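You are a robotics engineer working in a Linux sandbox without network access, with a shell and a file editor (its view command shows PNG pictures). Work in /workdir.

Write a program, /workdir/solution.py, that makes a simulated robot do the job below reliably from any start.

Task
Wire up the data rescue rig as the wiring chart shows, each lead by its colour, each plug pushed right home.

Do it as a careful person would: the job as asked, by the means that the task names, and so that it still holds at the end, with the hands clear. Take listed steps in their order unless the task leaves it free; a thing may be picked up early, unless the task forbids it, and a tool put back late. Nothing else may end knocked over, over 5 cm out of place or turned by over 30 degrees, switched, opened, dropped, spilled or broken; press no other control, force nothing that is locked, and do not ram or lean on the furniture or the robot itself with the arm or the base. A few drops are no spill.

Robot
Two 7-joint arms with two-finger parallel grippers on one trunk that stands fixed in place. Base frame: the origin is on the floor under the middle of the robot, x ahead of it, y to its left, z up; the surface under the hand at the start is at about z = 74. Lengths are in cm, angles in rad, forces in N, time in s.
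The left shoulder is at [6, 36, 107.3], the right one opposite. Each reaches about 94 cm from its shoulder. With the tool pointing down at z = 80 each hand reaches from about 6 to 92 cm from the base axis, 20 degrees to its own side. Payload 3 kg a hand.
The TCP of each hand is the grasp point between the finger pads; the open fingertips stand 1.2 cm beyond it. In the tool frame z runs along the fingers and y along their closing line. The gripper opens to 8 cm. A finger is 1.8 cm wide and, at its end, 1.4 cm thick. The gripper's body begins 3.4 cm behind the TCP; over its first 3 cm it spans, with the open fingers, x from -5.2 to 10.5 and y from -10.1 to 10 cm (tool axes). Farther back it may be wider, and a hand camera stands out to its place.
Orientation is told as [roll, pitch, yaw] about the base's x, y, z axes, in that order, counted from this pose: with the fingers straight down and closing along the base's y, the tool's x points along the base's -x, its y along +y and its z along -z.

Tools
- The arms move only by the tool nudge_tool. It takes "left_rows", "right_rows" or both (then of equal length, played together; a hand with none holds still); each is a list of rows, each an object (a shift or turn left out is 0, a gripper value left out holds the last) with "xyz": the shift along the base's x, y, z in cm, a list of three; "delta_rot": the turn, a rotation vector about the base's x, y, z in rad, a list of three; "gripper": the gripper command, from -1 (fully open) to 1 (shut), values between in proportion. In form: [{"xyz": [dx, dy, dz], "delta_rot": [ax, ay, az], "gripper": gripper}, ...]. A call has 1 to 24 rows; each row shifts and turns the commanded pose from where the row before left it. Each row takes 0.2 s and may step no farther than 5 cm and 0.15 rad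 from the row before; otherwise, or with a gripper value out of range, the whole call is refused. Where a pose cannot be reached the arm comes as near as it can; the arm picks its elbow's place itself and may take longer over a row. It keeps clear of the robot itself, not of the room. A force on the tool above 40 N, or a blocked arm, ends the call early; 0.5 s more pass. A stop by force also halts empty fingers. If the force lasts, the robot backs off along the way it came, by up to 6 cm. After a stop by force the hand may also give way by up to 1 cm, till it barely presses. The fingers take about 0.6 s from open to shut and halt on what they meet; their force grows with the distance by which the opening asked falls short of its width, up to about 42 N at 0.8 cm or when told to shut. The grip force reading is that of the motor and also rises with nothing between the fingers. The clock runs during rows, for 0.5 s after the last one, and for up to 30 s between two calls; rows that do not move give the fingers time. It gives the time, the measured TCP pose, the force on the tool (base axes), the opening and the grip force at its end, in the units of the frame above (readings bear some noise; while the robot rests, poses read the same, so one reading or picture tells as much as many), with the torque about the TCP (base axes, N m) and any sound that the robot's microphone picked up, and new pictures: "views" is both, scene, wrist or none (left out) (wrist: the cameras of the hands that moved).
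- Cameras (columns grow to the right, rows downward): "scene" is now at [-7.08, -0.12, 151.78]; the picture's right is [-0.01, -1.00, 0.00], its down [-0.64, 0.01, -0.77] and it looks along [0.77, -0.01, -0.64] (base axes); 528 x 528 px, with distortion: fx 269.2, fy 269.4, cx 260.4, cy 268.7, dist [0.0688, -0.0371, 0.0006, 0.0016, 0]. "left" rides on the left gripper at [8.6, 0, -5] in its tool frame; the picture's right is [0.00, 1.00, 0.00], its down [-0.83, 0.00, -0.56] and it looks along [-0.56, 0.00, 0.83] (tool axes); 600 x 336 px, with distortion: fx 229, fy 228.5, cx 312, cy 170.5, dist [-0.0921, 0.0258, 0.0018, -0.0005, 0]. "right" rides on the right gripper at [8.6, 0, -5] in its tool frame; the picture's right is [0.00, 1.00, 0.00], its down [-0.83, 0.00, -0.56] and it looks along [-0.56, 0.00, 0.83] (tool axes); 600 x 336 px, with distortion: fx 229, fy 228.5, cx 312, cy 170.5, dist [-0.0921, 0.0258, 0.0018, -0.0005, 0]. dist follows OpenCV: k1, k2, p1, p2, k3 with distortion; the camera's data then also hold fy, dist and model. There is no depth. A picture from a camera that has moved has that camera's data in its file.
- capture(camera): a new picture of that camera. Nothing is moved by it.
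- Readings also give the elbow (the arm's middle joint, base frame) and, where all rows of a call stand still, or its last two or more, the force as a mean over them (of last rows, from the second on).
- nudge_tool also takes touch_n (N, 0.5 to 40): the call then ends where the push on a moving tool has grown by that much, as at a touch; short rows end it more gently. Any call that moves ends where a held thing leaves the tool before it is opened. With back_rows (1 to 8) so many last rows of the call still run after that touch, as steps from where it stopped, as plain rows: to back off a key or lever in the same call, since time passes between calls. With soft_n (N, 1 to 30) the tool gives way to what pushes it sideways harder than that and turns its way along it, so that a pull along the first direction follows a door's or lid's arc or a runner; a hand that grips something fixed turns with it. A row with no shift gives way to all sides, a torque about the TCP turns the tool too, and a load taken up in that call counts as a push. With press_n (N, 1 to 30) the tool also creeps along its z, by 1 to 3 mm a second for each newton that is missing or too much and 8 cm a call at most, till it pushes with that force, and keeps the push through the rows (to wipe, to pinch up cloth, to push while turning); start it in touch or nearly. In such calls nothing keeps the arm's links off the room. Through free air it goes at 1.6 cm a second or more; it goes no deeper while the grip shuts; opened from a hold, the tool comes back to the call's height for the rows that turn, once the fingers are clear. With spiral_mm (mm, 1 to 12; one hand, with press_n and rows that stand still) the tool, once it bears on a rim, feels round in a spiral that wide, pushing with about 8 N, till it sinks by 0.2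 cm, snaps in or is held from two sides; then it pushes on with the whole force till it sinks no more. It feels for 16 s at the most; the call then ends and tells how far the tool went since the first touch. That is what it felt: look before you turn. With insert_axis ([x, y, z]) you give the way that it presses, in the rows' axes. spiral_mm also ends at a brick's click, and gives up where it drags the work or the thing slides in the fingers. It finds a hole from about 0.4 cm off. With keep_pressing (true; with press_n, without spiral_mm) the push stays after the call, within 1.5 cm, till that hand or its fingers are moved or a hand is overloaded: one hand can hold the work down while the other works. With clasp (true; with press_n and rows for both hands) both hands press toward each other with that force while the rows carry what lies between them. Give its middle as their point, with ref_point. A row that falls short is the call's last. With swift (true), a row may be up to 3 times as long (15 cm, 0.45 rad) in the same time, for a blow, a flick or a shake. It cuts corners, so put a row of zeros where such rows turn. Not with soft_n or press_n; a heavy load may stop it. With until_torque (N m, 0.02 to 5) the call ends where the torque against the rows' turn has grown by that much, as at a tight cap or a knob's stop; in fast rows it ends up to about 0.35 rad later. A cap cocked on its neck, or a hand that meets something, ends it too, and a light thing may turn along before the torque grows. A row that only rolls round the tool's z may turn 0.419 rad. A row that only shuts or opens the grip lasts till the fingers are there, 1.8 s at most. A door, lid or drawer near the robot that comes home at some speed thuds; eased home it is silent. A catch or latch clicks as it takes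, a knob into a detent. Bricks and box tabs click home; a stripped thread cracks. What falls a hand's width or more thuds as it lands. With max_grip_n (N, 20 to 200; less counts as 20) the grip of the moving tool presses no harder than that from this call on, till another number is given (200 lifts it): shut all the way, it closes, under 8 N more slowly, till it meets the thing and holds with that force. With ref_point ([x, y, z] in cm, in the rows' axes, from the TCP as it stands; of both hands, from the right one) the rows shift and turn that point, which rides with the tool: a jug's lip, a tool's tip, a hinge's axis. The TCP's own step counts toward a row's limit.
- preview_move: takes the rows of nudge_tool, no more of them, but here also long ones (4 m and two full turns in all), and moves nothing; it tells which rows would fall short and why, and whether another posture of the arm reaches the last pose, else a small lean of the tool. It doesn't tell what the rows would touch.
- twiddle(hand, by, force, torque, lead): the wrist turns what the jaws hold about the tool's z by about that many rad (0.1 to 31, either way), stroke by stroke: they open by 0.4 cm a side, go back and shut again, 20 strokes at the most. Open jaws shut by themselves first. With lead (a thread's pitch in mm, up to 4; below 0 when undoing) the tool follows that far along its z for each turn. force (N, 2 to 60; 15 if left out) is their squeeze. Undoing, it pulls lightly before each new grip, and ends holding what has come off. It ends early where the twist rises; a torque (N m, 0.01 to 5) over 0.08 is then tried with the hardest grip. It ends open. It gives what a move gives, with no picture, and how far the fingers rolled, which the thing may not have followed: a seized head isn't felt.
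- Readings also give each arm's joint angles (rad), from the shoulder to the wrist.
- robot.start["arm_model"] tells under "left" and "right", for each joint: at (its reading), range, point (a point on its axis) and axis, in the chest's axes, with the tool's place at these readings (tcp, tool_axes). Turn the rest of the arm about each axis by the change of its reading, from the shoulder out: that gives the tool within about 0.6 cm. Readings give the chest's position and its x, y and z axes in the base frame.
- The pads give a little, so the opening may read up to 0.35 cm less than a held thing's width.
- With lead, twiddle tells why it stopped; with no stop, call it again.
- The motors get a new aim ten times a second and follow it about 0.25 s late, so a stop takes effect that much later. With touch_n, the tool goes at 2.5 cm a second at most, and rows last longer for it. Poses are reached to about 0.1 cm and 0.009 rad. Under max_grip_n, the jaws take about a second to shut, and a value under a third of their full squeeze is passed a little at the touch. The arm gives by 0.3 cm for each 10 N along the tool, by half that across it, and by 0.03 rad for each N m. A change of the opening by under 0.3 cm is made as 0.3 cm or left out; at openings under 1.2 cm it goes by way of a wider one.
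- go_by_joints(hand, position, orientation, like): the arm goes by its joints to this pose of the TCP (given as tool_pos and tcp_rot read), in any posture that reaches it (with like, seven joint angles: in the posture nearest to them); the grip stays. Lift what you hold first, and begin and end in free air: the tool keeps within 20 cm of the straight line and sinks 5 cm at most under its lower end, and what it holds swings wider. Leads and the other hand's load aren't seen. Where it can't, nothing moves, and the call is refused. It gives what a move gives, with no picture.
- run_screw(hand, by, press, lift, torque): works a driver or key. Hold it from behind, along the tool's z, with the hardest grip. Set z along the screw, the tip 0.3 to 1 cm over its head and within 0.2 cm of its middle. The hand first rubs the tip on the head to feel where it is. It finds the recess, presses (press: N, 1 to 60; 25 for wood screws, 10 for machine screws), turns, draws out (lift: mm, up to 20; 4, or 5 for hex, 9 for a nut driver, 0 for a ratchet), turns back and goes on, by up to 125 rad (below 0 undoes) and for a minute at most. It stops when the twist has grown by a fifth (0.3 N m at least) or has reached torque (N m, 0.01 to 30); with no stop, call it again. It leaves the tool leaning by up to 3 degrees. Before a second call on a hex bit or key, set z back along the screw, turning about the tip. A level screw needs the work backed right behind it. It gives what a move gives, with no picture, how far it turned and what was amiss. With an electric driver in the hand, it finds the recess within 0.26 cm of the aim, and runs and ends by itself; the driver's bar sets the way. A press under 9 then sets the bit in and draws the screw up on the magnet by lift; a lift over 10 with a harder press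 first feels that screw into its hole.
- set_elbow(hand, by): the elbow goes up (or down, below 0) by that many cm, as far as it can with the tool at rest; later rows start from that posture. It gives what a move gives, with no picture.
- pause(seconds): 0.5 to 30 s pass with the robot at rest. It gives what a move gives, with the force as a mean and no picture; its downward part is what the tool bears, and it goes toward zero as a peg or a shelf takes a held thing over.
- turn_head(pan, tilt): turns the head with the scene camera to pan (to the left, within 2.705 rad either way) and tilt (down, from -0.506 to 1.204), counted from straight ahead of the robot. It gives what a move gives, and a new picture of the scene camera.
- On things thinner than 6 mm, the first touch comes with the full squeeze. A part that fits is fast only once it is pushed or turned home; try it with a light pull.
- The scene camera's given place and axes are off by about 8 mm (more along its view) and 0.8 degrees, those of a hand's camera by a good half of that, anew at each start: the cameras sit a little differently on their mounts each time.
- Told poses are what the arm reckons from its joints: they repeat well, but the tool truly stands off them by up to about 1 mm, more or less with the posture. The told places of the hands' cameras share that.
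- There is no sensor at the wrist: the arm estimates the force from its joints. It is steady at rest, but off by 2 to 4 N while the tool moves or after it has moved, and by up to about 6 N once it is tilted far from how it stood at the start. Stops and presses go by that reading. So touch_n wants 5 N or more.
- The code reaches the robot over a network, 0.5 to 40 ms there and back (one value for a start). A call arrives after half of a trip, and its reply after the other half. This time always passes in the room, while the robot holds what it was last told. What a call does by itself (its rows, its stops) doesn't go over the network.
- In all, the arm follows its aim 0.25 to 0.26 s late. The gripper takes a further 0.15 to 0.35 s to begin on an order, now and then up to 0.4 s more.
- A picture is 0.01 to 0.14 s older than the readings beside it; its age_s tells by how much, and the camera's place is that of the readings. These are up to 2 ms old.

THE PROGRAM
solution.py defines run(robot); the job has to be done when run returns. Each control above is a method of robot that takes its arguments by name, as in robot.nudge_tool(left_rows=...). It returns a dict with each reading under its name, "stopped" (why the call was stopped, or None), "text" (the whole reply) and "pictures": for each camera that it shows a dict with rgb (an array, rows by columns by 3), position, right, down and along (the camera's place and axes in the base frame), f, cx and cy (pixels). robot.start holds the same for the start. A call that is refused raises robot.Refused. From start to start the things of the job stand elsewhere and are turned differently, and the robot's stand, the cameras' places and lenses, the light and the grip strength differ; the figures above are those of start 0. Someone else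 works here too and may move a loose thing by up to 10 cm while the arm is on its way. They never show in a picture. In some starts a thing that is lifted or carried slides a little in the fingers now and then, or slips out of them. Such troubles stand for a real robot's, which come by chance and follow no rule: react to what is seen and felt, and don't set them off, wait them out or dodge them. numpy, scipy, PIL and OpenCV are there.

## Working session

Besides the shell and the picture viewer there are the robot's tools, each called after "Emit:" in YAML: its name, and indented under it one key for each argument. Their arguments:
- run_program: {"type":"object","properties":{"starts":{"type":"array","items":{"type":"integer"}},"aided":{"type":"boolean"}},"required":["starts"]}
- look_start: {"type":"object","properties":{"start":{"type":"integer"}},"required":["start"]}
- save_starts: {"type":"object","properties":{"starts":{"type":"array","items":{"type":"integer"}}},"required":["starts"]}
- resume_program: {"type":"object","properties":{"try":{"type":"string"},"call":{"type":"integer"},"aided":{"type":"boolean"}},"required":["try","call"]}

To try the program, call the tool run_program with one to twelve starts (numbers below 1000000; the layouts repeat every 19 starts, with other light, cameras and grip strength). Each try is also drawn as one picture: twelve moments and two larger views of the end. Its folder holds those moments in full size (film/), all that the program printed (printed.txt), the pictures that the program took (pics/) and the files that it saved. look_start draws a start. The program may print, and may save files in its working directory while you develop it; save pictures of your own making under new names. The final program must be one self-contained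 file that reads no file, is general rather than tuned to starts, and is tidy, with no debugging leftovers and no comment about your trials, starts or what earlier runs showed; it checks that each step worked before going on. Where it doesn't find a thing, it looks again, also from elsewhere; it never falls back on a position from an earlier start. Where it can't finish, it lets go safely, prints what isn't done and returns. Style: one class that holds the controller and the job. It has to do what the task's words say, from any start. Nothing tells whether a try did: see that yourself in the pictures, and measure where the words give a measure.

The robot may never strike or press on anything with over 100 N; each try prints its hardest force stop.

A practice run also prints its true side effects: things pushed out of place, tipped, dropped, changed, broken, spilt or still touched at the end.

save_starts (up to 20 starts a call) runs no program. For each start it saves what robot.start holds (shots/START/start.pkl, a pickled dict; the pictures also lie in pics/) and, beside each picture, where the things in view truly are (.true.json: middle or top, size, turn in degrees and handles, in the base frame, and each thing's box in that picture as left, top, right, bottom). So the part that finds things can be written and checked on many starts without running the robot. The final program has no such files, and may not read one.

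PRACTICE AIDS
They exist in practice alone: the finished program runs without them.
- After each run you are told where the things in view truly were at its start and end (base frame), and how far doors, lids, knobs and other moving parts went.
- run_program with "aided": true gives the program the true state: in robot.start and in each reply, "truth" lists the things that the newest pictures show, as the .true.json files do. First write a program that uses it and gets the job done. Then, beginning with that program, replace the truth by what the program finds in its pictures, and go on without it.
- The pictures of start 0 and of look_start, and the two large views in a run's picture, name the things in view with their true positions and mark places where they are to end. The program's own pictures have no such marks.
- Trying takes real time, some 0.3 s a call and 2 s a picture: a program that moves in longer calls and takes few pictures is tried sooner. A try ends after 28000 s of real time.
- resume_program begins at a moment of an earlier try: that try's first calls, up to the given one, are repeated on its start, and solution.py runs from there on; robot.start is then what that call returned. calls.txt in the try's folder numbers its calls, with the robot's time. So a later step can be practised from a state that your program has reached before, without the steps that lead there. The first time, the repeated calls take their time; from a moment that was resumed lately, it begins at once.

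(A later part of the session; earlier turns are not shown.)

```bash
cd /workdir && cat src/c_vision.py src/d_leads.py
```

```text
    # ---------------------------------------------------------------- cameras

    def look(self, hand):
        picture = self.robot.capture(camera=hand)['pictures'][hand]
        return self.place(Record(hand=hand, picture=picture, rgb=picture['rgb'], shares=None), self.rig, self.mount[hand])

    def place(self, view, rig, mount):
        """Sets the view's camera in the rig's frame, corrected for how it sits on its mount."""
        origin, axes = self.placement(rig)
        told = np.array([view.picture[name] for name in ('right', 'down', 'along')], float)
        view.origin = (view.picture['position'] + mount[:3] @ told - origin) @ axes
        view.axes = Rotation.from_rotvec(mount[3:]).as_matrix().T @ told @ axes
        return view

    @staticmethod
    def project(view, points):
        """Pixels of points; those far outside the field of view land far outside the picture."""
        local = (np.asarray(points, float) - view.origin) @ view.axes.T
        depth = np.maximum(local[..., 2], 0.01)
        x, y = np.clip(local[..., 0] / depth, -3, 3), np.clip(local[..., 1] / depth, -3, 3)
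        lens = view.picture
        k1, k2, p1, p2, k3 = lens['dist']
        r2 = x * x + y * y
        scale = 1 + r2 * (k1 + r2 * (k2 + r2 * k3))
        return np.stack([(x * scale + 2 * p1 * x * y + p2 * (r2 + 2 * x * x)) * lens['f'] + lens['cx'],
                         (y * scale + 2 * p2 * x * y + p1 * (r2 + 2 * y * y)) * lens['fy'] + lens['cy']], -1)

    @staticmethod
    def inside(view, pixels, border=0):
        size = np.array(view.rgb.shape[1::-1]) - 1
        return np.all((pixels >= border) & (pixels <= size - border), -1)

    def sample(self, view, image, points, method=cv2.INTER_LINEAR):
        pixels = self.project(view, points).astype(np.float32)
        return cv2.remap(image, pixels[..., 0], pixels[..., 1], method)

    @staticmethod
    def chroma(rgb):
        red, green, blue = np.moveaxis(np.log(cv2.GaussianBlur(rgb.astype(np.float32), (0, 0), 0.6) + 12), -1, 0)
        return np.stack([(red - blue) / 2 ** 0.5, (2 * green - red - blue) / 6 ** 0.5], -1)

    def shares(self, view):
        """For each lead, how much of its colour each pixel shows."""
        if view.shares is None:
            chroma = self.chroma(view.rgb) - self.mat[view.hand]
            view.shares = {}
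            for colour, (a, b) in CHROMA.items():
                size = np.hypot(a, b)
                along = np.maximum(chroma @ [a, b] / size, 0)
                across = chroma @ [-b, a] / size / (0.06 + 0.18 * along)
                view.shares[colour] = (along / size * np.exp(-np.minimum(across ** 4, 50))).astype(np.float32)
        return view.shares

    # ---------------------------------------------------------------- the rig

    def find_rig(self, views):
        """Rough place of the rig: where the devices' colours match the pictures best."""
        points, colours = [], []
        for low, high, top, rgb in DEVICES:
            for y in np.arange(low + 0.6, high, 1.5):
                points += [(0, y, 0.7), (0, y, top / 2), (0, y, top - 0.7), (0.8, y, top), (7.5, y, top),
                           (-0.8, y, 0), (-2, y, 0)]
                colours += [np.multiply(rgb, 0.8)] * 3 + [np.multiply(rgb, 1.1)] * 2 + [MAT_RGB] * 2
        x, y, z = np.transpose(points)
        expected = np.log(np.array(colours) + 10)
        views = [self.place(view, np.zeros(3), np.zeros(6)) for view in views]
        images = [np.log(cv2.GaussianBlur(view.rgb, (0, 0), 1.5).astype(np.float32) + 10) for view in views]

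        def best_of(*ranges):
            rigs = np.stack(np.meshgrid(*ranges), -1).reshape(-1, 3)
            cos, sin = np.cos(rigs[:, 2:]), np.sin(rigs[:, 2:])
            world = np.stack([rigs[:, :1] + cos * x - sin * y, rigs[:, 1:2] + sin * x + cos * y, z + 0 * cos], -1)
            score = 0
            for view, image in zip(views, images):
                seen = self.inside(view, self.project(view, world))[..., None]
                error = self.sample(view, image, world) - expected
                error -= (error * seen).sum(1, keepdims=True) / (seen.sum(1, keepdims=True) + 1e-9)
                light = error.mean(2, keepdims=True)
                match = np.exp(-light ** 2 / 0.12 - ((error - light) ** 2).sum(2, keepdims=True) / 0.03)
                score = score + (seen * (match - 0.2)).sum((1, 2))
            return rigs[score.argmax()]

        rig = best_of(np.arange(54, 80, 1.5), np.arange(-24, 24, 2.0), np.radians(np.arange(-12, 13, 3)))
        for step in (0.5, 0.2):
            rig = best_of(*[value + np.arange(-4, 5) * step * unit for value, unit in zip(rig, (1, 1, 0.02))])
        return rig

    def find_socket(self, view, name, radius):
        """The middle of a socket on its face, found as a hole with a rim; None if it is not seen well."""
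        y, kind = SOCKETS[name]
        guess = np.array([0.0, y, SOCKET_Z])
        if not self.inside(view, self.project(view, guess), 15):
            return None
        cell, (wide, high), reach = 0.02, KINDS[kind].hole, int(radius / 0.02)
        columns, lines = int((wide / 2 + 0.35) / cell), int((high / 2 + 0.35) / cell)
        u, v = np.meshgrid(np.arange(-columns, columns + 1) * cell, np.arange(-lines, lines + 1) * cell)
        distance = np.hypot(u, v) - wide / 2 if kind == 'barrel' else np.maximum(abs(u) - wide / 2, abs(v) - high / 2)
        blur = 0.8 * (guess - view.origin) @ view.axes[2] / view.picture['f'] / cell
        shapes = [cv2.GaussianBlur(np.clip(0.5 - (distance - rim) / cell, 0, 1), (0, 0), blur) for rim in (0, 0.08)]
        basis = np.linalg.qr(np.stack([a.ravel() for a in [np.ones_like(u), u, v] + shapes], 1))[0]
        across, up = np.meshgrid(np.arange(-columns - reach, columns + reach + 1) * cell,
                                 np.arange(-lines - reach, lines + reach + 1) * cell)
        face = guess + np.stack([0 * up, across, up], -1)
        patch = self.sample(view, view.rgb.mean(2).astype(np.float32), face, cv2.INTER_CUBIC)
        patch -= patch.mean()
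        parts = [cv2.matchTemplate(patch, b.reshape(u.shape).astype(np.float32), cv2.TM_CCORR) ** 2 for b in basis.T]
        energy = cv2.matchTemplate(patch ** 2, np.ones(u.shape, np.float32), cv2.TM_CCORR) - sum(parts[:3])
        score = (parts[3] + parts[4]) / (np.maximum(energy, 0) + 0.5 * u.size)
        line, column = np.unravel_index(score.argmax(), score.shape)
        if score.max() < 0.7 or not (0 < line < 2 * reach and 0 < column < 2 * reach):
            return None
        return guess + np.array([0, column - reach, line - reach]) * cell

    def fit_rig(self, views):
        """Fits the rig's place and both camera mounts to the sockets seen; True if they agree."""
        values = np.r_[self.rig, np.zeros(12)]
        mounts = {'left': slice(3, 9), 'right': slice(9, 15)}

        def errors(values, sightings):
            for view in views:
                self.place(view, values[:3], values[mounts[view.hand]])
            misses = [self.project(view, (0, SOCKETS[name][0], SOCKET_Z)) - pixel for view, name, pixel in sightings]
            return np.concatenate(misses + [values[3:] / np.tile([1, 1, 1, 0.02, 0.02, 0.02], 2)])

        for radius in (1.5, 0.5, 0.3):
            errors(values, [])
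            found = [(view, name, self.find_socket(view, name, radius)) for view in views for name in SOCKETS]
            sightings = [(view, name, self.project(view, point)) for view, name, point in found if point is not None]
            if len(sightings) < 12:
                return False
            fit = least_squares(errors, values, args=(sightings,), loss='cauchy', f_scale=radius * 2.5, x_scale='jac')
            values = fit.x
        good = np.linalg.norm(fit.fun[:-12].reshape(-1, 2), axis=1) < 1.5
        if any(sum(ok and view.hand == hand for ok, (view, _, _) in zip(good, sightings)) < 9 for hand in SIDE):
            return False
        self.rig, self.mount = values[:3], {hand: values[mounts[hand]] for hand in SIDE}
        return True

    def calibrate(self):
        """Finds the rig, then measures it and the cameras from several sides."""
        stations = [((-9, 27, 11, -20, 8, 0), (-9, -9, 10, 0, 14, 0)),
                    ((-8, 24, 8, 0, 16, 0), (-9, -14, 9, 30, 10, 8)),
                    ((-9, 14, 9, 25, 10, -8), (-8, -24, 8, 0, 16, 0)),
                    ((-9, 6, 10, -15, 14, 0), (-9, -30, 11, -20, 8, -8))]
        self.move({hand: [self.aimed(hand, z=max(24.0 - self.aimed(hand)[2], 0.0))] for hand in SIDE}, opening=8.0)
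        for attempt, (x, y, z) in enumerate([(50, 20, 28), (42, 28, 34), (56, 18, 26)]):
            self.move({hand: [self.to_rig(self.pose(x, y * side, BENCH_Z + z))] for hand, side in SIDE.items()}, settle=1)
            self.rig = self.find_rig([self.look(hand) for hand in SIDE])
            views = []
            for pair in stations:
                poses = [self.pose(*station) + [-attempt, 0, attempt, 0, 0, 0] for station in pair]
                self.move({hand: [pose] for hand, pose in zip(SIDE, poses)}, settle=2)
                views += [self.look(hand) for hand in SIDE]
            self.move({hand: [self.aimed(hand, z=7.0)] for hand in SIDE})
            if self.fit_rig(views):
                return True
        return False

    # ---------------------------------------------------------------- the leads

    def kind(self, colour):
        return KINDS[SOCKETS[WIRING[colour][0]][1]]

    def survey(self, shift=0.0):
        """Looks down on the whole mat and finds the cords and the loose plugs."""
        self.views = []
        stations = [(30.0, -10.0), (10.0, -30.0)]
        if abs(self.aimed('left')[1]) < abs(self.aimed('right')[1]):
            stations.reverse()
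        for pair in stations:
            self.move({hand: [self.pose(-7.5 - abs(shift), y + shift, TRAVEL_Z, tilt=-25)] for hand, y in zip(SIDE, pair)},
                      opening=8.0, settle=1)
            self.views += [self.look(hand) for hand in SIDE]
        self.chart_mat()

    def chart_mat(self):
        """Makes a map of the mat from the views: 0 where it is bare, else the number of the lead."""
        x, y = np.meshgrid(np.arange(*MAP_X, MAP_CELL), np.arange(*MAP_Y, MAP_CELL), indexing='ij')
        cells = np.stack([x, y, np.full_like(x, CORD / 2)], -1)
        nearest = np.argmin([abs(y[0] - view.origin[1]) for view in self.views], 0)
        self.labels = np.zeros(x.shape, np.uint8)
        for index, view in enumerate(self.views):
            band = cells[:, nearest == index]
            if view.hand not in self.mat:
                self.mat[view.hand] = np.median(self.sample(view, self.chroma(view.rgb), band[80:220]), (0, 1))
            shares = np.stack(list(self.shares(view).values()), -1)
            for low, high, top, _ in DEVICES:
                corners = [(a, b, c) for a in (-0.1, DEVICE_DEPTH + 0.3) for c in (0, top + 0.3)
                           for b in np.linspace(low - 0.3, high + 0.3, 4)]
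                cv2.fillConvexPoly(shares, cv2.convexHull(self.project(view, corners).round().astype(np.int32)), 0)
            shares = self.sample(view, shares, band)
            self.labels[:, nearest == index] = np.where(shares.max(2) > 0.42, shares.argmax(2) + 1, 0)
        self.labels[(x > 0) & (abs(y) < DEVICES[0][1])] = 0
        self.check_seats()
        for socket, seat in self.seated.items():
            seat.cord = self.trace(seat.colour, self.shadow((-BODY - RELIEF, SOCKETS[socket][0], SOCKET_Z)), np.pi)
            seat.arch = self.arch(seat.cord)
        self.plugs = [plug for colour in WIRING for plug in self.find_plugs(colour)]

    def view_over(self, y):
        return min(self.views, key=lambda view: abs(view.origin[1] - y))

    def shadow(self, point):
        """Where a point that stands off the bench shows on the map."""
        eye = self.view_over(point[1]).origin
        return (eye + (point - eye) * (eye[2] - CORD / 2) / (eye[2] - point[2]))[:2]

    def arch(self, cord):
        """The true course of the raised part of a cord that was followed on the map from a socket."""
        points = []
        for point, length in zip(cord, np.arange(0, ARCH[0][-1], 0.5)):
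            eye, z = self.view_over(point[1]).origin, np.interp(length, *ARCH)
            points.append([*(eye[:2] + (point - eye[:2]) * (eye[2] - z) / (eye[2] - CORD / 2)), z])
        return np.reshape(points, (-1, 3))

    def number(self, colour):
        return list(CHROMA).index(colour) + 1

    def cells(self, points):
        cells = np.round((np.asarray(points) - [MAP_X[0], MAP_Y[0]]) / MAP_CELL).astype(int)
        cells = np.clip(cells, 0, np.array(self.labels.shape) - 1)
        return cells[..., 0], cells[..., 1]

    def labels_at(self, points):
        return self.labels[self.cells(points)]

    def patch(self, point, yaw, along, across, step=0.15):
        """Points that fill a rectangle laid out from a point, along a heading and across it."""
        a, b = np.meshgrid(*[np.linspace(low, high, int((high - low) / step) + 2) for low, high in (along, across)])
        return point + a.reshape(-1, 1) * self.heading(yaw) + b.reshape(-1, 1) * self.heading(yaw + np.pi / 2)

    def find_plugs(self, colour):
        """The loose plugs of a lead: thick ends on the map that a plug's outline fits."""
        kind, own = self.kind(colour), self.labels == self.number(colour)
        likeness = np.where(own, 1.0, 0.5 * (self.labels > 0)).astype(np.float32)
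        likeness = cv2.copyMakeBorder(likeness, 50, 50, 50, 50, cv2.BORDER_CONSTANT)
        u, v = np.mgrid[-35:36, -35:36] * MAP_CELL
        yaws, kernels = np.radians(np.arange(-180, 180, 10)), []
        for yaw in yaws:
            along, across = u * np.cos(yaw) + v * np.sin(yaw), abs(v * np.cos(yaw) - u * np.sin(yaw))
            gap = np.maximum(abs(along) - BODY / 2, across - kind.width / 2)
            tail = (abs(abs(along) - 2.3) < 0.6) & (across < 0.25)
            parts = [(gap < 0, 1.0), ((gap > 0.45) & (gap < 0.9) & (across > 0.6), -1.0),
                     (tail & (along < 0), 0.25), (tail & (along > 0), -0.25)]
            kernels.append(sum(weight * part / part.sum() for part, weight in parts).astype(np.float32))
        thickness, plugs = cv2.GaussianBlur(own.astype(np.float32), (0, 0), 4.5), []
        for socket in set(WIRING[colour]) & set(self.seated):
            line, column = self.cells(self.shadow((-BODY, SOCKETS[socket][0], SOCKET_Z)))
            cv2.circle(thickness, (int(column), int(line)), 26, 0, -1)
        for _ in range(5):
            line, column = np.unravel_index(thickness.argmax(), thickness.shape)
            if thickness[line, column] < 0.52:
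                break
            scores = np.array([cv2.matchTemplate(likeness[line:line + 101, column:column + 101], kernel, cv2.TM_CCORR)
                               for kernel in kernels])
            turn, down, right = np.unravel_index(scores.argmax(), scores.shape)
            line, column = line + down - 15, column + right - 15
            cv2.circle(thickness, (int(column), int(line)), 24, 0, -1)
            point = np.array([MAP_X[0] + line * MAP_CELL, MAP_Y[0] + column * MAP_CELL, CORD / 2])
            view = self.view_over(point[1])
            point += (view.origin - point) * (kind.height - CORD) / 2 / view.origin[2]
            if scores.max() > 0.7:
                pose, misfit = self.fit_plug(view, colour, np.r_[point, 0, 0, yaws[turn]], (1, 1, 0, 0, 0, 0.5))
                plugs.append(Record(colour=colour, pose=pose, misfit=misfit, score=scores.max(), cord=None))
        found = []
        for plug in sorted(plugs, key=lambda plug: -plug.score):
            if plug.misfit < 0.3 and all(np.linalg.norm((plug.pose - other.pose)[:2]) > 1.1 for other in found):
                found.append(plug)
        for plug in found:
            reverse = Record(colour=colour, pose=plug.pose + [0, 0, 0, 0, 0, np.pi], cord=None)
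            if len(self.cord_of(plug)) < 8 and len(self.cord_of(reverse)) > 24:
                plug.pose, plug.cord = reverse.pose, reverse.cord
        return found[:len(set(WIRING[colour]) - set(self.seated))]

    def fit_plug(self, view, colour, guess, spread):
        """Fits a plug's outline to its colour in a view. spread tells how far each part of the pose
        may be off. Gives the pose and the share of the outline that does not fit."""
        kind, shares, spread = self.kind(colour), self.shares(view), np.array(spread, float)
        signs = np.stack(np.meshgrid(*[(-0.5, 0.5)] * 3), -1).reshape(-1, 3)
        body = signs * (np.array([BODY, kind.width, kind.height]) - 2 * ROUNDING)
        relief = signs * (RELIEF + 0.4 - 2 * ROUNDING, 0.7 - 2 * ROUNDING, 0.6 - 2 * ROUNDING) - ((BODY + RELIEF) / 2 - 0.2, 0, 0)
        cord = signs * (1.3, 0.8, 0.8) - (BODY / 2 + RELIEF + 0.7, 0, 0)
        scale = view.picture['f'] / max((guess[:3] - view.origin) @ view.axes[2], 1.0)
        others = np.max([share for name, share in shares.items() if name != colour], 0)
        others = cv2.dilate(others, np.ones((3, 3), np.uint8))
        full = np.clip(cv2.dilate(shares[colour], np.ones((5, 5), np.uint8)), 0.45, 0.85)
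        free = spread > 0

        def distance(corners, pose, pixels):
            outline = self.project(view, pose[:3] + corners @ self.axes(pose).T)
            outline = outline[cv2.convexHull(outline.astype(np.float32), returnPoints=False)[:, 0]]
            normals = (np.roll(outline, -1, 0) - outline) @ [[0, -1], [1, 0]]
            normals /= np.linalg.norm(normals, axis=1, keepdims=True) + 1e-9
            return (pixels @ normals.T - (outline * normals).sum(1)).max(1) / scale - ROUNDING

        def errors(values, pixels, seen, soft):
            pose = guess.copy()
            pose[free] += values * spread[free]
            gap = np.minimum(distance(body, pose, pixels), distance(relief, pose, pixels))
            return np.r_[0.5 - 0.5 * np.tanh(gap / soft) - seen, 0.3 * values]

        stride, half = max(int(scale / 14), 1), int(4.2 * scale)
        box = np.stack(np.meshgrid(*[np.arange(-half, half + 1, stride)] * 2), -1).reshape(-1, 2)
        box += self.project(view, guess[:3]).round().astype(int)
        box = box[self.inside(view, box)]
        pose, values = guess.copy(), np.zeros(free.sum())
        for margin, soft in ((0.9, 0.2), (0.4, 0.03 + 0.8 / scale)):
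            gap = distance(body, pose, box)
            keep = (gap < margin) & (others[box[:, 1], box[:, 0]] < 0.4)
            keep &= (gap < 0) | (distance(cord, pose, box) > 0)
            pixels, core = box[keep], gap[keep] < 0
            if core.sum() < 20:
                return pose, 1.0
            share = shares[colour][pixels[:, 1], pixels[:, 0]]
            light = view.rgb[pixels[:, 1], pixels[:, 0]].max(1)
            share = share * np.minimum(light / (0.45 * np.median(light[core]) + 1), 1) ** 2
            seen = np.clip(2 * share / full[pixels[:, 1], pixels[:, 0]] - 0.5, 0, 1)
            fit = least_squares(errors, values, args=(pixels, seen, soft), max_nfev=25)
            values = fit.x
            pose[free] = guess[free] + values * spread[free]
        return pose, np.abs(fit.fun[:len(seen)]).sum() / core.sum()

    def fit_pitch(self, view, colour, flat):
        """A plug's pose from a view that took it for flat: its cord may prop it up on its tip,
        which shows in the views of the survey."""
        kind, options = self.kind(colour), []
        others = sorted(self.views, key=lambda other: abs(other.origin[1] - flat[1]))[:2]
        for pitch in np.radians([0, 16, 22, 28, 35, 43]):
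            z = max(kind.height / 2 * np.cos(pitch), 0.25 * np.cos(pitch) + (BODY / 2 + kind.tip) * np.sin(pitch))
            middle = view.origin + (flat[:3] - view.origin) * (view.origin[2] - z) / (view.origin[2] - flat[2])
            pose = np.r_[middle, 0, pitch, flat[5]]
            misfit = sum(self.fit_plug(other, colour, pose, (0.3, 0.3, 0, 0, 0, 0))[1] for other in others)
            options.append((misfit + 0.08 * (pitch > 0), pose))
        return min(options, key=lambda option: option[0])[1]

    def trace(self, colour, start, yaw=None):
        """The cord from a point on it to its far end, as points 0.5 cm apart: the longest smooth
        way along its colour that sets out with about this heading and does not double back."""
        own = self.labels == self.number(colour)
        away = cv2.distanceTransform((~own).astype(np.uint8), cv2.DIST_L2, 3) * MAP_CELL
        gain = np.minimum(cv2.GaussianBlur(own.astype(np.float32), (0, 0), 2.0) / 0.6, 1.0) - np.minimum(away, 0.8)
        gain = np.where(own | (self.labels == 0), gain, np.maximum(gain, 0.0))
        gain[0], gain[-1], gain[:, 0], gain[:, -1] = -0.1, -0.8, -0.8, -0.8
        gain[self.cells(self.patch((0, 0), 0, (0, 1.5), (-DEVICES[0][1], DEVICES[0][1]), 0.09))] = -0.1
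        yaws = np.radians(np.arange(0, 360, 10.0))
        if yaw is not None:
            yaws = yaw + np.radians(np.arange(-30, 31, 10.0))
            gain[self.cells(self.patch(start, yaw, (-4.0, 0.0), (-1.0, 1.0), 0.05))] = -0.2
        turns = np.radians([-125, -70, -34, -18, -7, 0, 7, 18, 34, 70, 125])
        bending = np.minimum(5.0 * turns ** 2, 2.0 * abs(turns) ** 0.5)
        paths, scores, best = np.tile(start, (len(yaws), 1, 1)), np.zeros(len(yaws)), (3.0, np.zeros((0, 2)))
        for _ in range(int(2 * LEAD_LENGTH[colour])):
            parents, yaws = np.repeat(np.arange(len(yaws)), len(turns)), (yaws[:, None] + turns).ravel()
            points = paths[parents, -1] + 0.5 * self.heading(yaws).T
            ends = points.reshape(len(paths), len(turns), 1, 2)
            gaps = [(paths[:, None, :-1, k] - ends[..., k]) ** 2 for k in (0, 1)]
            again = (gaps[0] + gaps[1] < 0.5).any(2).ravel()
            gains = gain[self.cells(points)]
            scores = (scores[:, None] - bending).ravel() + np.where(again, np.minimum(gains, -0.2), gains)
            order = np.argsort(-scores)
            states = np.round(np.c_[points, self.wrapped(yaws)][order] / 0.35) @ [1e6, 1e3, 1]
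            keep = order[np.sort(np.unique(states, return_index=True)[1])[:200]]
            paths = np.concatenate([paths[parents[keep]], points[keep, None]], 1)
            yaws, scores = yaws[keep], scores[keep]
            if scores[0] > best[0]:
                best = scores[0], paths[0]
            elif scores[0] < best[0] - 8.0:
                break
        return best[1]

    def cord_of(self, plug):
        if plug.cord is None:
            rear = plug.pose[:2] - (BODY / 2 + RELIEF) * self.heading(plug.pose[5])
            plug.cord = self.trace(plug.colour, rear, plug.pose[5] + np.pi)
        return plug.cord

    def covers(self, plug):
        """Where a plug's cord lies under another lead, as pairs of y and that lead's colour."""
        cord = self.cord_of(plug)
        points = np.vstack([cord[:-1] + share * np.diff(cord, axis=0) for share in np.arange(0, 1, 0.07)])
        return sorted({(round(point[1]), list(CHROMA)[label - 1]) for point, label in zip(points, self.labels_at(points))
                       if label not in (0, self.number(plug.colour))})

    def hidden_plug(self, colour):
        """A stand-in for a plug that is not seen: the far end of its cord, if that can be followed."""
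        known = [self.cord_of(plug) for plug in self.plugs if plug.colour == colour]
        known += [seat.cord for seat in self.seated.values() if seat.colour == colour]
        cells = np.argwhere(self.labels == self.number(colour)) * MAP_CELL + [MAP_X[0], MAP_Y[0]]
        if not known and len(cells):
            half = self.trace(colour, cells[len(cells) // 2])
            known = [self.trace(colour, half[-1])] if len(half) else []
        cord = known[0][::-1] if known else ()
        if len(cord) < 24:
            return None
        way = cord[0] - cord[6]
        pose = np.r_[cord[2], 0.6, 0, 0, np.arctan2(way[1], way[0])]
        return Record(colour=colour, pose=pose, misfit=1.0, cord=cord[6:])

    def home_pose(self, socket):
        return self.pose(-BODY / 2, SOCKETS[socket][0], SOCKET_Z)

    def check_seats(self):
        """Notes for each plug that is in whether it is home still, has crept out or is gone."""
        for socket, seat in list(self.seated.items()):
            home = self.home_pose(socket)
            pose, misfit = self.fit_plug(self.view_over(home[1]), seat.colour, home, (0.5, 0.1, 0, 0, 0, 0.03))
            seat.out, seat.aside, seat.misfit = home[0] - pose[0], pose[1] - home[1], misfit
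            if misfit > 0.5 or seat.out > 1.2:
                del self.seated[socket]
                continue
            if seat.first is None:
                seat.first = seat.out
            seat.loose = seat.out > min(0.27, seat.first + 0.15) or abs(pose[5]) > 0.1
```

```bash
cd /workdir && cat src/e_plan.py; cat src/dev.py mk.sh
```

```text
    # ---------------------------------------------------------------- what a hand can do where

    def lack(self, pose, opening):
        """How much higher the hand would have to be to clear the fixed things and the plugs that are in."""
        fingers = [(x, side * (opening / 2 + y), z) for x in (-PAD_HALF, PAD_HALF) for side in (-1, 1)
                   for y, z in ((0, -PAD_BELOW), (PAD_THICK, -PAD_BELOW), (1.7, 0.6), (2.7, 2.2))]
        points = pose[:3] + np.vstack([self.hull, fingers]) @ self.axes(pose).T
        boxes = [(0, DEVICE_DEPTH, low, high, top) for low, high, top, _ in DEVICES] + OBSTACLES
        boxes += [(-4.5, 0, SOCKETS[socket][0] - 0.8, SOCKETS[socket][0] + 0.8, 3.8) for socket in self.seated]
        boxes = np.array(boxes) + [-0.35, 0.35, -0.35, 0.35, 0.25]
        x, y = points[:, :1], points[:, 1:2]
        over = (x > boxes[:, 0]) & (x < boxes[:, 1]) & (y > boxes[:, 2]) & (y < boxes[:, 3])
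        return np.max((over * boxes[:, 4]).max(1) - points[:, 2])

    def strain(self, hand, pose):
        """How awkward a pose is for the arm; infinite where it is out of reach."""
        base = self.to_base(pose)
        way = base[:2] - [SHOULDER[0], SHOULDER[1] * SIDE[hand]]
        reach, twist = np.linalg.norm(way), np.degrees(SIDE[hand] * (base[5] - np.arctan2(way[1], way[0])))
        if reach > 78 or not -195 < twist < 135 or base[1] * SIDE[hand] < -29:
            return np.inf
        return max(reach - 66, 0) / 6 + max(twist - 80, 0) / 25 + max(-twist - 130, 0) / 40

    def easiest(self, hand, pose):
        """The pose with its yaw counted the way round that suits the arm, and its strain."""
        options = [pose + [0, 0, 0, 0, 0, turn] for turn in (0, -2 * np.pi, 2 * np.pi)]
        strains = [self.strain(hand, option) for option in options]
        return options[np.argmin(strains)], min(strains)

    def low_pose(self, point, yaw, tilt, gap):
        """The pose with the fingertips that far over the bench."""
        lean = np.radians(tilt)
        return self.pose(*point, gap + PAD_BELOW * np.cos(lean) + PAD_HALF * np.sin(lean), np.degrees(yaw), tilt)

    def plugs_in(self, point, yaw, along, half, but=None):
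        """Whether a loose plug reaches into a rectangle."""
        for plug in self.plugs:
            if plug is not but and np.linalg.norm(plug.pose[:2] - point) < max(np.abs(along)) + half + 3:
                kind = self.kind(plug.colour)
                outline = np.vstack([
                    self.patch(plug.pose[:2], plug.pose[5], (-BODY / 2, BODY / 2 + kind.tip),
                               (-kind.width / 2, kind.width / 2), 0.5),
                    self.patch(plug.pose[:2], plug.pose[5], (-BODY / 2 - RELIEF, 0), (-0.3, 0.3), 0.5)]) - point
                ahead, aside = outline @ self.heading(yaw), outline @ self.heading(yaw + np.pi / 2)
                if np.any((ahead > along[0]) & (ahead < along[1]) & (abs(aside) < half)):
                    return True
        return False

    def arch_over(self, point, yaw, along, half):
        """How high the cords that rise to the sockets stand over a rectangle."""
        arches = np.vstack([np.zeros((0, 3))] + [seat.arch for seat in self.seated.values()])
        ahead, aside = ((arches[:, :2] - point) @ self.heading(yaw + turn) for turn in (0, np.pi / 2))
        return arches[(ahead > along[0] - CORD) & (ahead < along[1] + CORD) & (abs(aside) < half + CORD / 2), 2].max(initial=0)

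    def setback_cost(self, colour, deed, point):
        """Grows with the earlier failures of such a deed near this place, and with its repeats."""
        failures = [entry for entry in self.setbacks
                    if entry[:2] == (colour, deed) and np.linalg.norm(entry[2] - point) < 2.0]
        return 3.0 * len(failures) ** 2 + 0.8 * self.shifts.count((colour, deed))

    def outward(self, plug):
        """1 if the plug lies to the left of its cord, else -1."""
        cord = self.cord_of(plug)
        return np.copysign(1, plug.pose[1] - cord[:40][-1][1] if len(cord) else plug.pose[5])

    @staticmethod
    def draw_needed(y, side, socket, bars):
        """How far a plug at y has to be drawn back along its cord so that it can be lifted to its
        socket without hooking a lead that lies over the cord at one of the bars."""
        length = 0.0
        for beyond in sorted((y - bar) * side for bar in bars):
            if beyond - length > -3.0 and (beyond < (y - SOCKETS[socket][0]) * side or beyond - length < 3.0):
                length = beyond + 5.0
        return length

    def bars(self, plug):
        """The places in y where leads that are plugged in lie over a plug's cord."""
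        anchored = {seat.colour for seat in self.seated.values()}
        return [y for y, colour in self.covers(plug) if colour in anchored]

    def grasp_pose(self, pose, gap):
        return self.low_pose(pose[:2] - GRASP_BACK * self.heading(pose[5]), pose[5], GRASP_TILT, gap)

    def hands_for(self, colour, pose, socket):
        """The hands that can take a plug that lies so and bring it to the socket, the best first."""
        grasp = self.grasp_pose(pose, 0.15)
        if self.lack(grasp, self.kind(colour).width + 1.0) > 0:
            return []
        costs = [(self.easiest(hand, grasp)[1] + self.strain(hand, self.home_pose(socket)), hand) for hand in SIDE]
        return sorted(entry for entry in costs if np.isfinite(entry[0]))

    def body_grip(self, plug):
        """The cost of taking a plug by its body and how far over the bench the fingertips stay; None if blocked."""
        half, point, yaw = self.kind(plug.colour).width / 2, plug.pose[:2], plug.pose[5]
        if plug.misfit > 0.25 or point[0] < BENCH_EDGE + 0.8 or self.plugs_in(point, yaw, (-1.5, 0.8), half + 2.15, plug):
            return None
        body = self.labels_at(self.patch(point, yaw, (-1.6, 1.2), (0.2 - half, half - 0.2)))
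        if np.mean((body > 0) & (body != self.number(plug.colour))) > 0.04:
            return None
        sides = np.vstack([self.patch(point, yaw, (-1.5, 0.8), span)
                           for span in ((half, half + 2.2), (-half - 2.2, -half))])
        labels = self.labels_at(sides)
        clear = abs((sides - point) @ self.heading(yaw + np.pi / 2)) > half + 0.7
        cords = (labels > 0) & (clear | (labels != self.number(plug.colour)))
        arch = self.arch_over(point, yaw, (-1.3, 0.6), half + 1.9)
        return 0.5 * cords.any() + (6.0 if arch > 1.2 else arch), 0.42 if cords.any() else 0.15

    def plan_grasp(self, plug, socket, partner, length):
        """How to take a plug and put it in, drawing its partner along by that length on the way; or None."""
        point, hands, grip = plug.pose[:2], self.hands_for(plug.colour, plug.pose, socket), self.body_grip(plug)
        if not hands or grip is None:
            return None
        draws = {hand: self.plan_draw(hand, plug, partner, length) if length else None for _, hand in hands}
        strain, hand = min((strain + 2.5 * (length > 0 and draws[hand] is None), hand) for strain, hand in hands)
        cost = grip[0] + strain + self.setback_cost(plug.colour, 'grasp', point)
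        cost += 9.0 * any((bar - point[1]) * (bar - SOCKETS[socket][0]) < 0 for bar in self.bars(plug))
        tip, half = (0.8, BODY / 2 + self.kind(plug.colour).tip + 0.5), self.kind(plug.colour).width / 2
        covered = set(self.labels_at(self.patch(point, plug.pose[5], tip, (-half, half)))) - {0, self.number(plug.colour)}
        covered = bool(covered) or self.arch_over(point, plug.pose[5], tip, half) > 0
        return Record(deed='grasp', plug=plug, socket=socket, point=point, cost=cost + 1.5 * covered,
                      hand=hand, gap=grip[1], draw=draws[hand], covered=covered)

    def plan_draw(self, hand, plug, partner, length):
        """Where to hold a plug so that the other plug of its lead slides that far along its cord."""
        goal = self.cord_of(partner)[:max(int(2 * length) - 4, 1)][-1]
        side, x = np.copysign(1, plug.pose[1] - goal[1]), -16.0
        square = (LEAD_LENGTH[plug.colour] - 1.0) ** 2 - (x - goal[0]) ** 2
        for y in np.arange(53.0, -30.0, -1.0) * side:
            z = np.sqrt(max(square - (y - goal[1]) ** 2, 0))
            pose, strain = self.easiest(hand, self.pose(x, y, z, 90 * side, GRASP_TILT))
            if np.isfinite(strain) and (TRAVEL_Z + 1 if abs(y) > 42 else CARRY_Z) <= z < 36:
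                return pose
        return None

    def landing_cost(self, plug, socket, pose):
        """How ill a place suits a plug that is to be taken from there; infinite if it cannot be."""
        point, yaw, half = pose[:2], pose[5], self.kind(plug.colour).width / 2
        hands = self.hands_for(plug.colour, pose, socket)
        if not hands or self.plugs_in(point, yaw, (-3.5, 3.0), half + 2.6, plug):
            return np.inf
        around = self.patch(point, yaw, (-3.5, 3.0), (-half - 2.6, half + 2.6), 0.3)
        labels = self.labels_at(around)
        other = (labels > 0) & (labels != self.number(plug.colour))
        aside = abs((around - point) @ self.heading(yaw + np.pi / 2))
        cost = 1.5 * (other & (aside < half + 0.3)).any() + 0.7 * (other & (aside < half + 1.0)).any()
        cost += 0.4 * other.any() + 3.0 * (self.arch_over(point, yaw, (-3.0, 2.5), half + 2.4) > 1.2)
        cost += 0.3 * max(point[0] + 13.5, 0) + 0.3 * max(-17.0 - point[0], 0) + 0.5 * hands[0][0]
        return cost + 0.02 * abs(point[1] - SOCKETS[socket][0])

    def anchors(self, colour):
        """Where the cord of a lead leaves those of its plugs that are in."""
        return [np.array([-BODY - RELIEF, SOCKETS[name][0]]) for name in WIRING[colour] if name in self.seated]

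    def landings(self, plug, socket):
        """Places to lay a plug down where it can be taken, as (cost, pose), the best first. It lies there
        in line with the rest of its cord, or with the way it was dragged."""
        cord, side, bars = self.cord_of(plug), self.outward(plug), self.bars(plug)
        draw = self.draw_needed(plug.pose[1], side, socket, bars)
        tethers = [(end, max(np.linalg.norm(plug.pose[:2] - end), 31.0)) for end in self.anchors(plug.colour)]
        places = []
        for x in np.arange(-19.0, -12.0, 1.1):
            for inward in np.arange(-6.0, max(16.0, draw + 5.0) + 0.1):
                point = np.array([x, plug.pose[1] - side * inward])
                way, back = point - cord[:45 + int(2 * max(inward, 0))][-1], plug.pose[:2] - point
                if (abs(point[1]) > 39 or np.linalg.norm(back) < 3
                        or any(np.linalg.norm(point - end) > length for end, length in tethers)):
                    continue
                cost = 0.1 * np.linalg.norm(back) + 5.0 * (self.draw_needed(point[1], side, socket, bars) > 0)
                yaws = [(np.clip(np.arctan2(way[1], way[0]), -1.6, 1.6), cost)]
                if back @ self.heading(plug.pose[5]) > -2.0:
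                    yaws.append((np.arctan2(back[1], back[0]), cost + 1.0))
                for yaw, cost in yaws:
                    pose = np.r_[point, 0.6, 0, 0, yaw]
                    places.append((cost + self.landing_cost(plug, socket, pose), pose))
        return sorted((place for place in places if np.isfinite(place[0])), key=lambda place: place[0])

    def holds(self, plug):
        """Places to hold a lead near a plug: its body, and its cord, askew if need be."""
        cord, own, grip = self.cord_of(plug), self.number(plug.colour), self.body_grip(plug)
        if grip is not None:
            width = self.kind(plug.colour).width
            yield Record(point=plug.pose[:2] - GRASP_BACK * self.heading(plug.pose[5]), yaw=plug.pose[5], width=width,
                         opening=width + 1.0, gap=grip[1], length=GRASP_BACK, cost=grip[0] + 0.5)
        anchored = [self.number(seat.colour) for seat in self.seated.values()]
        lying = LEAD_LENGTH[plug.colour] - 2 * (BODY + RELIEF) - ARCH[0][-1] * (own in anchored)
        for index in range(3, min(len(cord) - 8, 60, int(2 * lying)), 2):
            point, way = cord[index], cord[index - 2] - cord[index + 2]
            if point[0] < BENCH_EDGE + 0.6 or self.labels_at(point) != own:
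                continue
            for skew in np.radians([0, 25, -25, 45, -45, 58, -58, 68, -68]):
                yaw = np.arctan2(way[1], way[0]) + skew
                opening = min(max(2 * (0.55 + PAD_HALF * abs(np.sin(skew))) / np.cos(skew), 1.5), 8.0)
                span = opening / 2 + PAD_THICK + 0.2
                ground = self.patch(point, yaw, (-1.1, 1.1), (-span, span))
                labels = self.labels_at(ground)
                tips = abs((ground - point) @ self.heading(yaw + np.pi / 2)) > opening / 2 + 0.1
                if (labels[tips] == own).sum() > 2 or self.plugs_in(point, yaw, (-1.1, 1.1), span):
                    continue
                others, caught = set(labels) - {0, own}, set(labels[~tips]) - {0, own}
                cost = 0.125 * index + 1.2 * skew ** 2 + 6.0 * bool(others) + 6.0 * bool(caught & set(anchored))
                cost += 3.0 * self.arch_over(point, yaw, (-PAD_HALF, PAD_HALF), span)
                yield Record(point=point, yaw=yaw, width=CORD, opening=opening, gap=0.05,
                             length=0.5 * index + BODY / 2 + RELIEF, cost=cost)

    def pinches(self, plug):
        """For each place to hold a lead, the best way for each hand, facing the plug or facing back."""
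        found = []
        for hold in self.holds(plug):
            cost = hold.cost + self.setback_cost(plug.colour, 'carry', hold.point)
            for back in (0, np.pi):
                poses = (self.low_pose(hold.point, self.wrapped(hold.yaw + back), tilt, hold.gap) for tilt in (4, 10))
                pose = next((pose for pose in poses if self.lack(pose, hold.opening) <= 0), None)
                for hand in SIDE if pose is not None else ():
                    turned, strain = self.easiest(hand, pose)
                    found.append(Record(hold=hold, hand=hand, pose=turned, back=back,
                                        cost=cost + 0.5 * strain + 0.3 * bool(back)))
        ranked = sorted((pinch for pinch in found if np.isfinite(pinch.cost)), key=lambda pinch: -pinch.cost)
        return list({(pinch.hold.length, pinch.hand, pinch.back): pinch for pinch in ranked}.values())

    def plan_carry(self, plug, socket):
        """How to take a lead and lay its plug down in a better place, or None. A plug goes along
        with a hold near it, and only trails behind a far one."""
        pinches, bars, anchors, plans = self.pinches(plug), self.bars(plug), self.anchors(plug.colour), []
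        for cost, place in self.landings(plug, socket) if pinches else ():
            back = plug.pose[:2] - place[:2]
            astray = np.linalg.norm(back - max(back @ self.heading(place[5]), 0) * self.heading(place[5]))
            for pinch in pinches:
                length = pinch.hold.length
                point = place[:2] - length * self.heading(place[5])
                if point[0] < BENCH_EDGE + (-7.0 if anchors and length > 9.0 else 1.5) or abs(point[1]) > 42:
                    continue
                if any(np.linalg.norm(point - anchor) > LEAD_LENGTH[plug.colour] - length - 5.0 for anchor in anchors):
                    continue
                turn = self.wrapped(place[5] + pinch.back - pinch.pose[5])
                total = pinch.cost + cost + 0.4 * abs(turn) + astray * max(length - 7.0, 0) / 15
                total += 6.0 * any((bar - point[1]) * (bar - pinch.pose[1]) < 0 for bar in bars)
                total += 0.7 * max(BENCH_EDGE + 1.5 - point[0], 0)
                plans.append((total, pinch, point, turn))
        options = []
        for total, pinch, point, turn in sorted(plans, key=lambda plan: plan[0])[:400]:
            goal = self.low_pose(point, pinch.pose[5] + turn, 4, pinch.hold.gap + 0.3)
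            options.append((total + 0.5 * self.strain(pinch.hand, goal), pinch, goal))
        for total, pinch, goal in sorted(options, key=lambda option: option[0]):
            if np.isinf(total) or self.plugs_in(goal[:2], goal[5], (-1.2, 1.2), 2.6, plug):
                continue
            lift = max(0.8 * pinch.hold.length, 4.0) if plug.pose[0] < BENCH_EDGE + 1.5 else 2.0
            start = pinch.pose + [0, 0, lift, 0, 0, 0]
            middle = np.r_[min(start[0], goal[0]), (start[1] + goal[1]) / 2, start[2:]]
            path = [start, middle if start[0] > goal[0] else start, self.at_height(goal, start[2])]
            for anchor in anchors:
                tether = max(np.linalg.norm(pose[:2] - anchor) for pose in (start, goal)) + 0.3
                radius = np.sqrt(max(tether ** 2 - (start[2] - SOCKET_Z) ** 2, tether ** 2 / 3))
                for pose in path:
                    pose[:2] = anchor + (pose[:2] - anchor) * min(radius / np.linalg.norm(pose[:2] - anchor), 1)
            path.append(goal)
            if all(self.lack(a + (b - a) * k, pinch.hold.width + 1.4) <= 0
                   for a, b in zip(path, path[1:]) for k in (0.25, 0.5, 0.75, 1)):
                return Record(deed='carry', plug=plug, point=pinch.pose[:2], hand=pinch.hand, pose=pinch.pose,
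                              opening=pinch.hold.opening, width=pinch.hold.width, path=path, cost=3.0 + total)
        return None

    def plan_rake(self, plug):
        """How to draw a cord away from the devices with the shut fingers, or None."""
        cord, best = self.cord_of(plug), None
        for index in range(3, min(len(cord) - 6, 70), 2):
            point, way = cord[index], cord[index - 2] - cord[index + 2]
            if point[0] < -11.0 or abs(way[0]) > abs(way[1]):
                continue
            edges = (point + [shift, 0] for shift in np.arange(0.4, 3.5, 0.15))
            edge = next((e for e in edges if not self.labels_at(self.patch(e, 0, (-0.2, 0.7), (-1.6, 1.6))).any()), None)
            if edge is None or self.plugs_in(edge, 0, (-0.3, 1.9), 1.7):
                continue
            poses = (self.raking_pose(edge, tilt) for tilt in (10, 16, 22, 26))
            pose = next((pose for pose in poses if self.lack(pose, 0.0) <= 0), None)
            if pose is None:
                continue
            end = np.array([-13.2, edge[1]])
            lane = self.patch(edge, 0, (end[0] - edge[0] - 0.5, 0), (-1.7, 1.7), 0.25)
            labels = self.labels_at(lane)
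            cost = 4.5 + 0.15 * index + 1.0 * len(set(labels) - {0, self.number(plug.colour)})
            cost += 4.0 * (self.arch_over(edge, 0, (end[0] - edge[0], 1.8), 1.7) > 1.2)
            cost += self.setback_cost(plug.colour, 'rake', point)
            cost += 2.0 * self.plugs_in(edge, 0, (end[0] - edge[0] - 2.0, 0), 2.0, plug)
            cost += 2.0 * self.plugs_in(np.array([-12.0, plug.pose[1]]), 0, (-3.0, 9.0), 2.0, plug)
            strain, hand = min((self.strain(hand, pose) + 0.01 * abs(edge[1] - 25 * side), hand)
                               for hand, side in SIDE.items())
            if np.isfinite(strain) and (best is None or cost + strain < best.cost):
                best = Record(deed='rake', plug=plug, point=point, hand=hand, pose=pose,
                              end=self.raking_pose(end, 10), cost=cost + strain)
        return best

    def raking_pose(self, edge, tilt):
        """The pose that puts the near edge of the fingertips on this place of the bench."""
        lean = np.radians(tilt)
        return self.low_pose(edge + [PAD_HALF * np.cos(lean) - PAD_BELOW * np.sin(lean), 0], 0.0, tilt, 0.06)

    # ---------------------------------------------------------------- what to do next

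    def errands(self):
        """Each loose plug with its socket; the left plug of a lead goes to the left socket."""
        pairs = []
        for colour, sockets in WIRING.items():
            empty = sorted((socket for socket in sockets if socket not in self.seated), key=lambda name: SOCKETS[name][0])
            plugs = [plug for plug in self.plugs if plug.colour == colour]
            hidden = self.hidden_plug(colour) if len(plugs) < len(empty) else None
            pairs += zip(sorted(plugs + [hidden] * (hidden is not None), key=lambda plug: plug.pose[1]), empty)
        return pairs

    def orders(self, errands):
        """For each errand, the order that begins with it and hooks the fewest leads round each other:
        its cost, and how far each plug has to be drawn back before its turn."""
        anchored = {seat.colour for seat in self.seated.values()}
        covers = [self.covers(plug) for plug, _ in errands]

        def begin_with(index, done):
            plug, socket = errands[index]
            started = [errands[k][0].colour for k in done]
            fixed = [y for y, colour in covers[index] if colour in anchored]
            fixed += [SOCKETS[errands[k][1]][0] for k in done if errands[k][0].colour != plug.colour]
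            loose = [y for y, colour in covers[index] if colour not in started]
            needs = [self.draw_needed(plug.pose[1], self.outward(plug), socket, bars) for bars in (fixed, fixed + loose)]
            if plug.colour in started:
                cost = 0.5 * (needs[1] > 0) + 0.06 * needs[1] + 3.0 * (needs[1] > 30)
            else:
                cost = 3.5 * (needs[0] > 0) + 2.0 * (needs[1] > 0)
            cost += 0.3 * len({other.colour for k, (other, _) in enumerate(errands) if k not in done}
                              & (anchored | set(started)) - {plug.colour})
            rest, draws = best_after(done | {index})
            return cost + rest, {**draws, index: needs[1]}

        @lru_cache(maxsize=None)
        def best_after(done):
            return min((begin_with(index, done) for index in range(len(errands)) if index not in done),
                       key=lambda order: order[0], default=(0.0, {}))

        return [begin_with(index, frozenset()) for index in range(len(errands))]

    def choose(self):
        """The next deed: put a plug in, or bring it to where it can be taken."""
        errands, ranked, best = self.errands(), [], None
        for (plug, socket), (cost, draws) in zip(errands, self.orders(errands)):
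            partner, draw = next(((other, draws[k]) for k, (other, _) in enumerate(errands)
                                  if other.colour == plug.colour and other is not plug), (None, 0.0))
            if partner is None or partner.pose[0] < BENCH_EDGE + 0.8 or not len(self.cord_of(partner)):
                draw = 0.0
            cost -= 20.0 * (plug.pose[0] < BENCH_EDGE + 0.8)
            cost += 1.0 * sum(entry[0] == plug.colour for entry in self.setbacks[-4:])
            ranked.append((cost, plug, socket, partner, draw))
        for cost, plug, socket, partner, draw in sorted(ranked, key=lambda entry: entry[0]):
            if best is not None and best[0] <= cost:
                break
            plans = [self.plan_grasp(plug, socket, partner, draw)]
            if (plans[0] is None or plans[0].cost > 5.0) and len(self.cord_of(plug)) > 12:
                plans += [self.plan_carry(plug, socket), self.plan_rake(plug) if plug.pose[0] > -11.5 else None]
            plan = min((plan for plan in plans if plan is not None), key=lambda plan: plan.cost, default=None)
            if plan is not None and (best is None or cost + 0.25 * plan.cost < best[0]):
                best = cost + 0.25 * plan.cost, plan


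# ---- development only
import time as _t, pickle as _p, traceback as _tb
_log=open('log.txt','w')
def L(*a): print(*a,file=_log,flush=True)
np.set_printoptions(precision=2,suppress=True,linewidth=200)
def D(p): return np.r_[p[:3],np.degrees(p[3:])].round(2)
class Dev(RigWirer):
    n=0; cyc=0
    def look(s,hand):
        r=s.robot.capture(camera=hand); pic=r['pictures'][hand]; s.truth=r.get('truth',[])
        v=s.place(Record(hand=hand,picture=pic,rgb=pic['rgb'],shares=None,n=s.n),s.rig,s.mount[hand]); s.n+=1
        return v
    def fit_plug(s,view,colour,guess,spread):
        r=super().fit_plug(view,colour,guess,spread)
        if not any(view is v for v in s.views):
            L('   fit pic',view.n,colour,'guess',D(guess),'->',D(r[0]),round(r[1],2))
            for t in s.truth:
                if t['name']==colour+' plug':
                    q=s.to_rig(np.r_[t['centre'],0,np.radians(t['tilt']-90),np.radians(t['yaw']+90)])
                    if np.linalg.norm(q[:3]-guess[:3])<4: L('      true',D(q),t['foot_top_z'])
            s.fits.append((view.n,colour,guess,r[0],r[1],spread))
        return r
    def find_socket(s,view,name,radius):
        r=super().find_socket(view,name,radius)
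        if s.views: L('   socket',name,None if r is None else r-(0,SOCKETS[name][0],SOCKET_Z))
        return r
    def move(s,paths,**k):
        try: super().move(paths,**k)
        finally:
            for h in paths:
                if len(paths)==1: L('     %.1f'%s.state['time'],h,D(s.where(h)),'lag',(s.aimed(h)-s.where(h))[:3],'F',s.force(h).round(0),s.width(h),np.array(s.state[h+'_joint angles']).round(1),s.state.get('heard') or '',s.state['stopped'] or '')
    def grip(s,h,o,**k):
        super().grip(h,o,**k); L('     grip',h,s.width(h),s.state[h+'_grasp_force'],s.state.get('heard') or '',s.state['stopped'] or '')
    def flatten(s,h,k,p,g):
        L('   flatten',D(p)); s.story.append('F'); return super().flatten(h,k,p,g)
    def straighten(s,h): L('   straighten',h); super().straighten(h)
    def push(s,*a,**k):
        L('   start push',D(a[1])); r=super().push(*a,**k); L('   push',r); s.story.append('%.2f'%(r[1]-a[3]) if k else '.' if r[0] else 'x'); return r
    def press_home(s,k): L('   again',k,s.seated[k].out,s.seated[k].loose); s.story.append(' A' if s.seated[k].loose else ' p'); return super().press_home(k)
    def choose(s):
        t=_t.process_time(); p=super().choose()
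        L('CYCLE',s.cyc,'t',s.state['time'],'pic',s.views[0].n,'cpu %.1f'%(_t.process_time()-t),'seats',' '.join('%s%.2f/%.2f'%(v.colour[0],v.out,v.misfit) for k,v in s.seated.items()))
        L('  plugs',[(q.colour[0],*D(q.pose)[[0,1,5]].round(1).tolist(),round(float(q.misfit),2)) for q in s.plugs])
        if p:
            L('  PLAN',p.deed,p.plug.colour,D(p.plug.pose),'cost %.1f'%p.cost,{k:(D(v) if k in('pose','end') or k=='draw' and v is not None else D(v[-1]) if k=='path' else v) for k,v in vars(p).items() if k not in('plug','deed','cost','point')})
            s.story.append(' %d:%s-%s'%(s.cyc,'d' if getattr(p,'draw',None) is not None else 'B' if getattr(p,'width',0)>0.5 else p.deed[0],p.plug.colour[0]))
        s.cycles.append(dict(pic=s.views[0].n,labels=cv2.imencode('.png',s.labels)[1],plugs=s.plugs,plan=p,seated={k:Record(**vars(v)) for k,v in s.seated.items()},setbacks=list(s.setbacks),shifts=list(s.shifts))); s.cyc+=1
        s.dump()
        return p
    def step(s):
        try: return super().step()
        except (RuntimeError,s.robot.Refused) as e: L('  TROUBLE',e); s.story.append('!'); raise
    def dump(s): _p.dump(dict(rig=s.rig,mount=s.mount,mat=s.mat,cycles=s.cycles,fits=s.fits),open('dev.pkl','wb'))
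def run(robot):
    w=Dev(robot); w.fits=[]; w.cycles=[]; w.story=[]; w.truth=[]
    try: w.work()
    finally: w.dump(); print(''.join(w.story))
cd /workdir/src; cat a_head.py b_motion.py c_vision.py d_leads.py e_plan.py f_deeds.py > ../final.py
if [ "$1" = final ]; then cp ../final.py ../solution.py; else cat ../final.py dev.py > ../solution.py; fi
```

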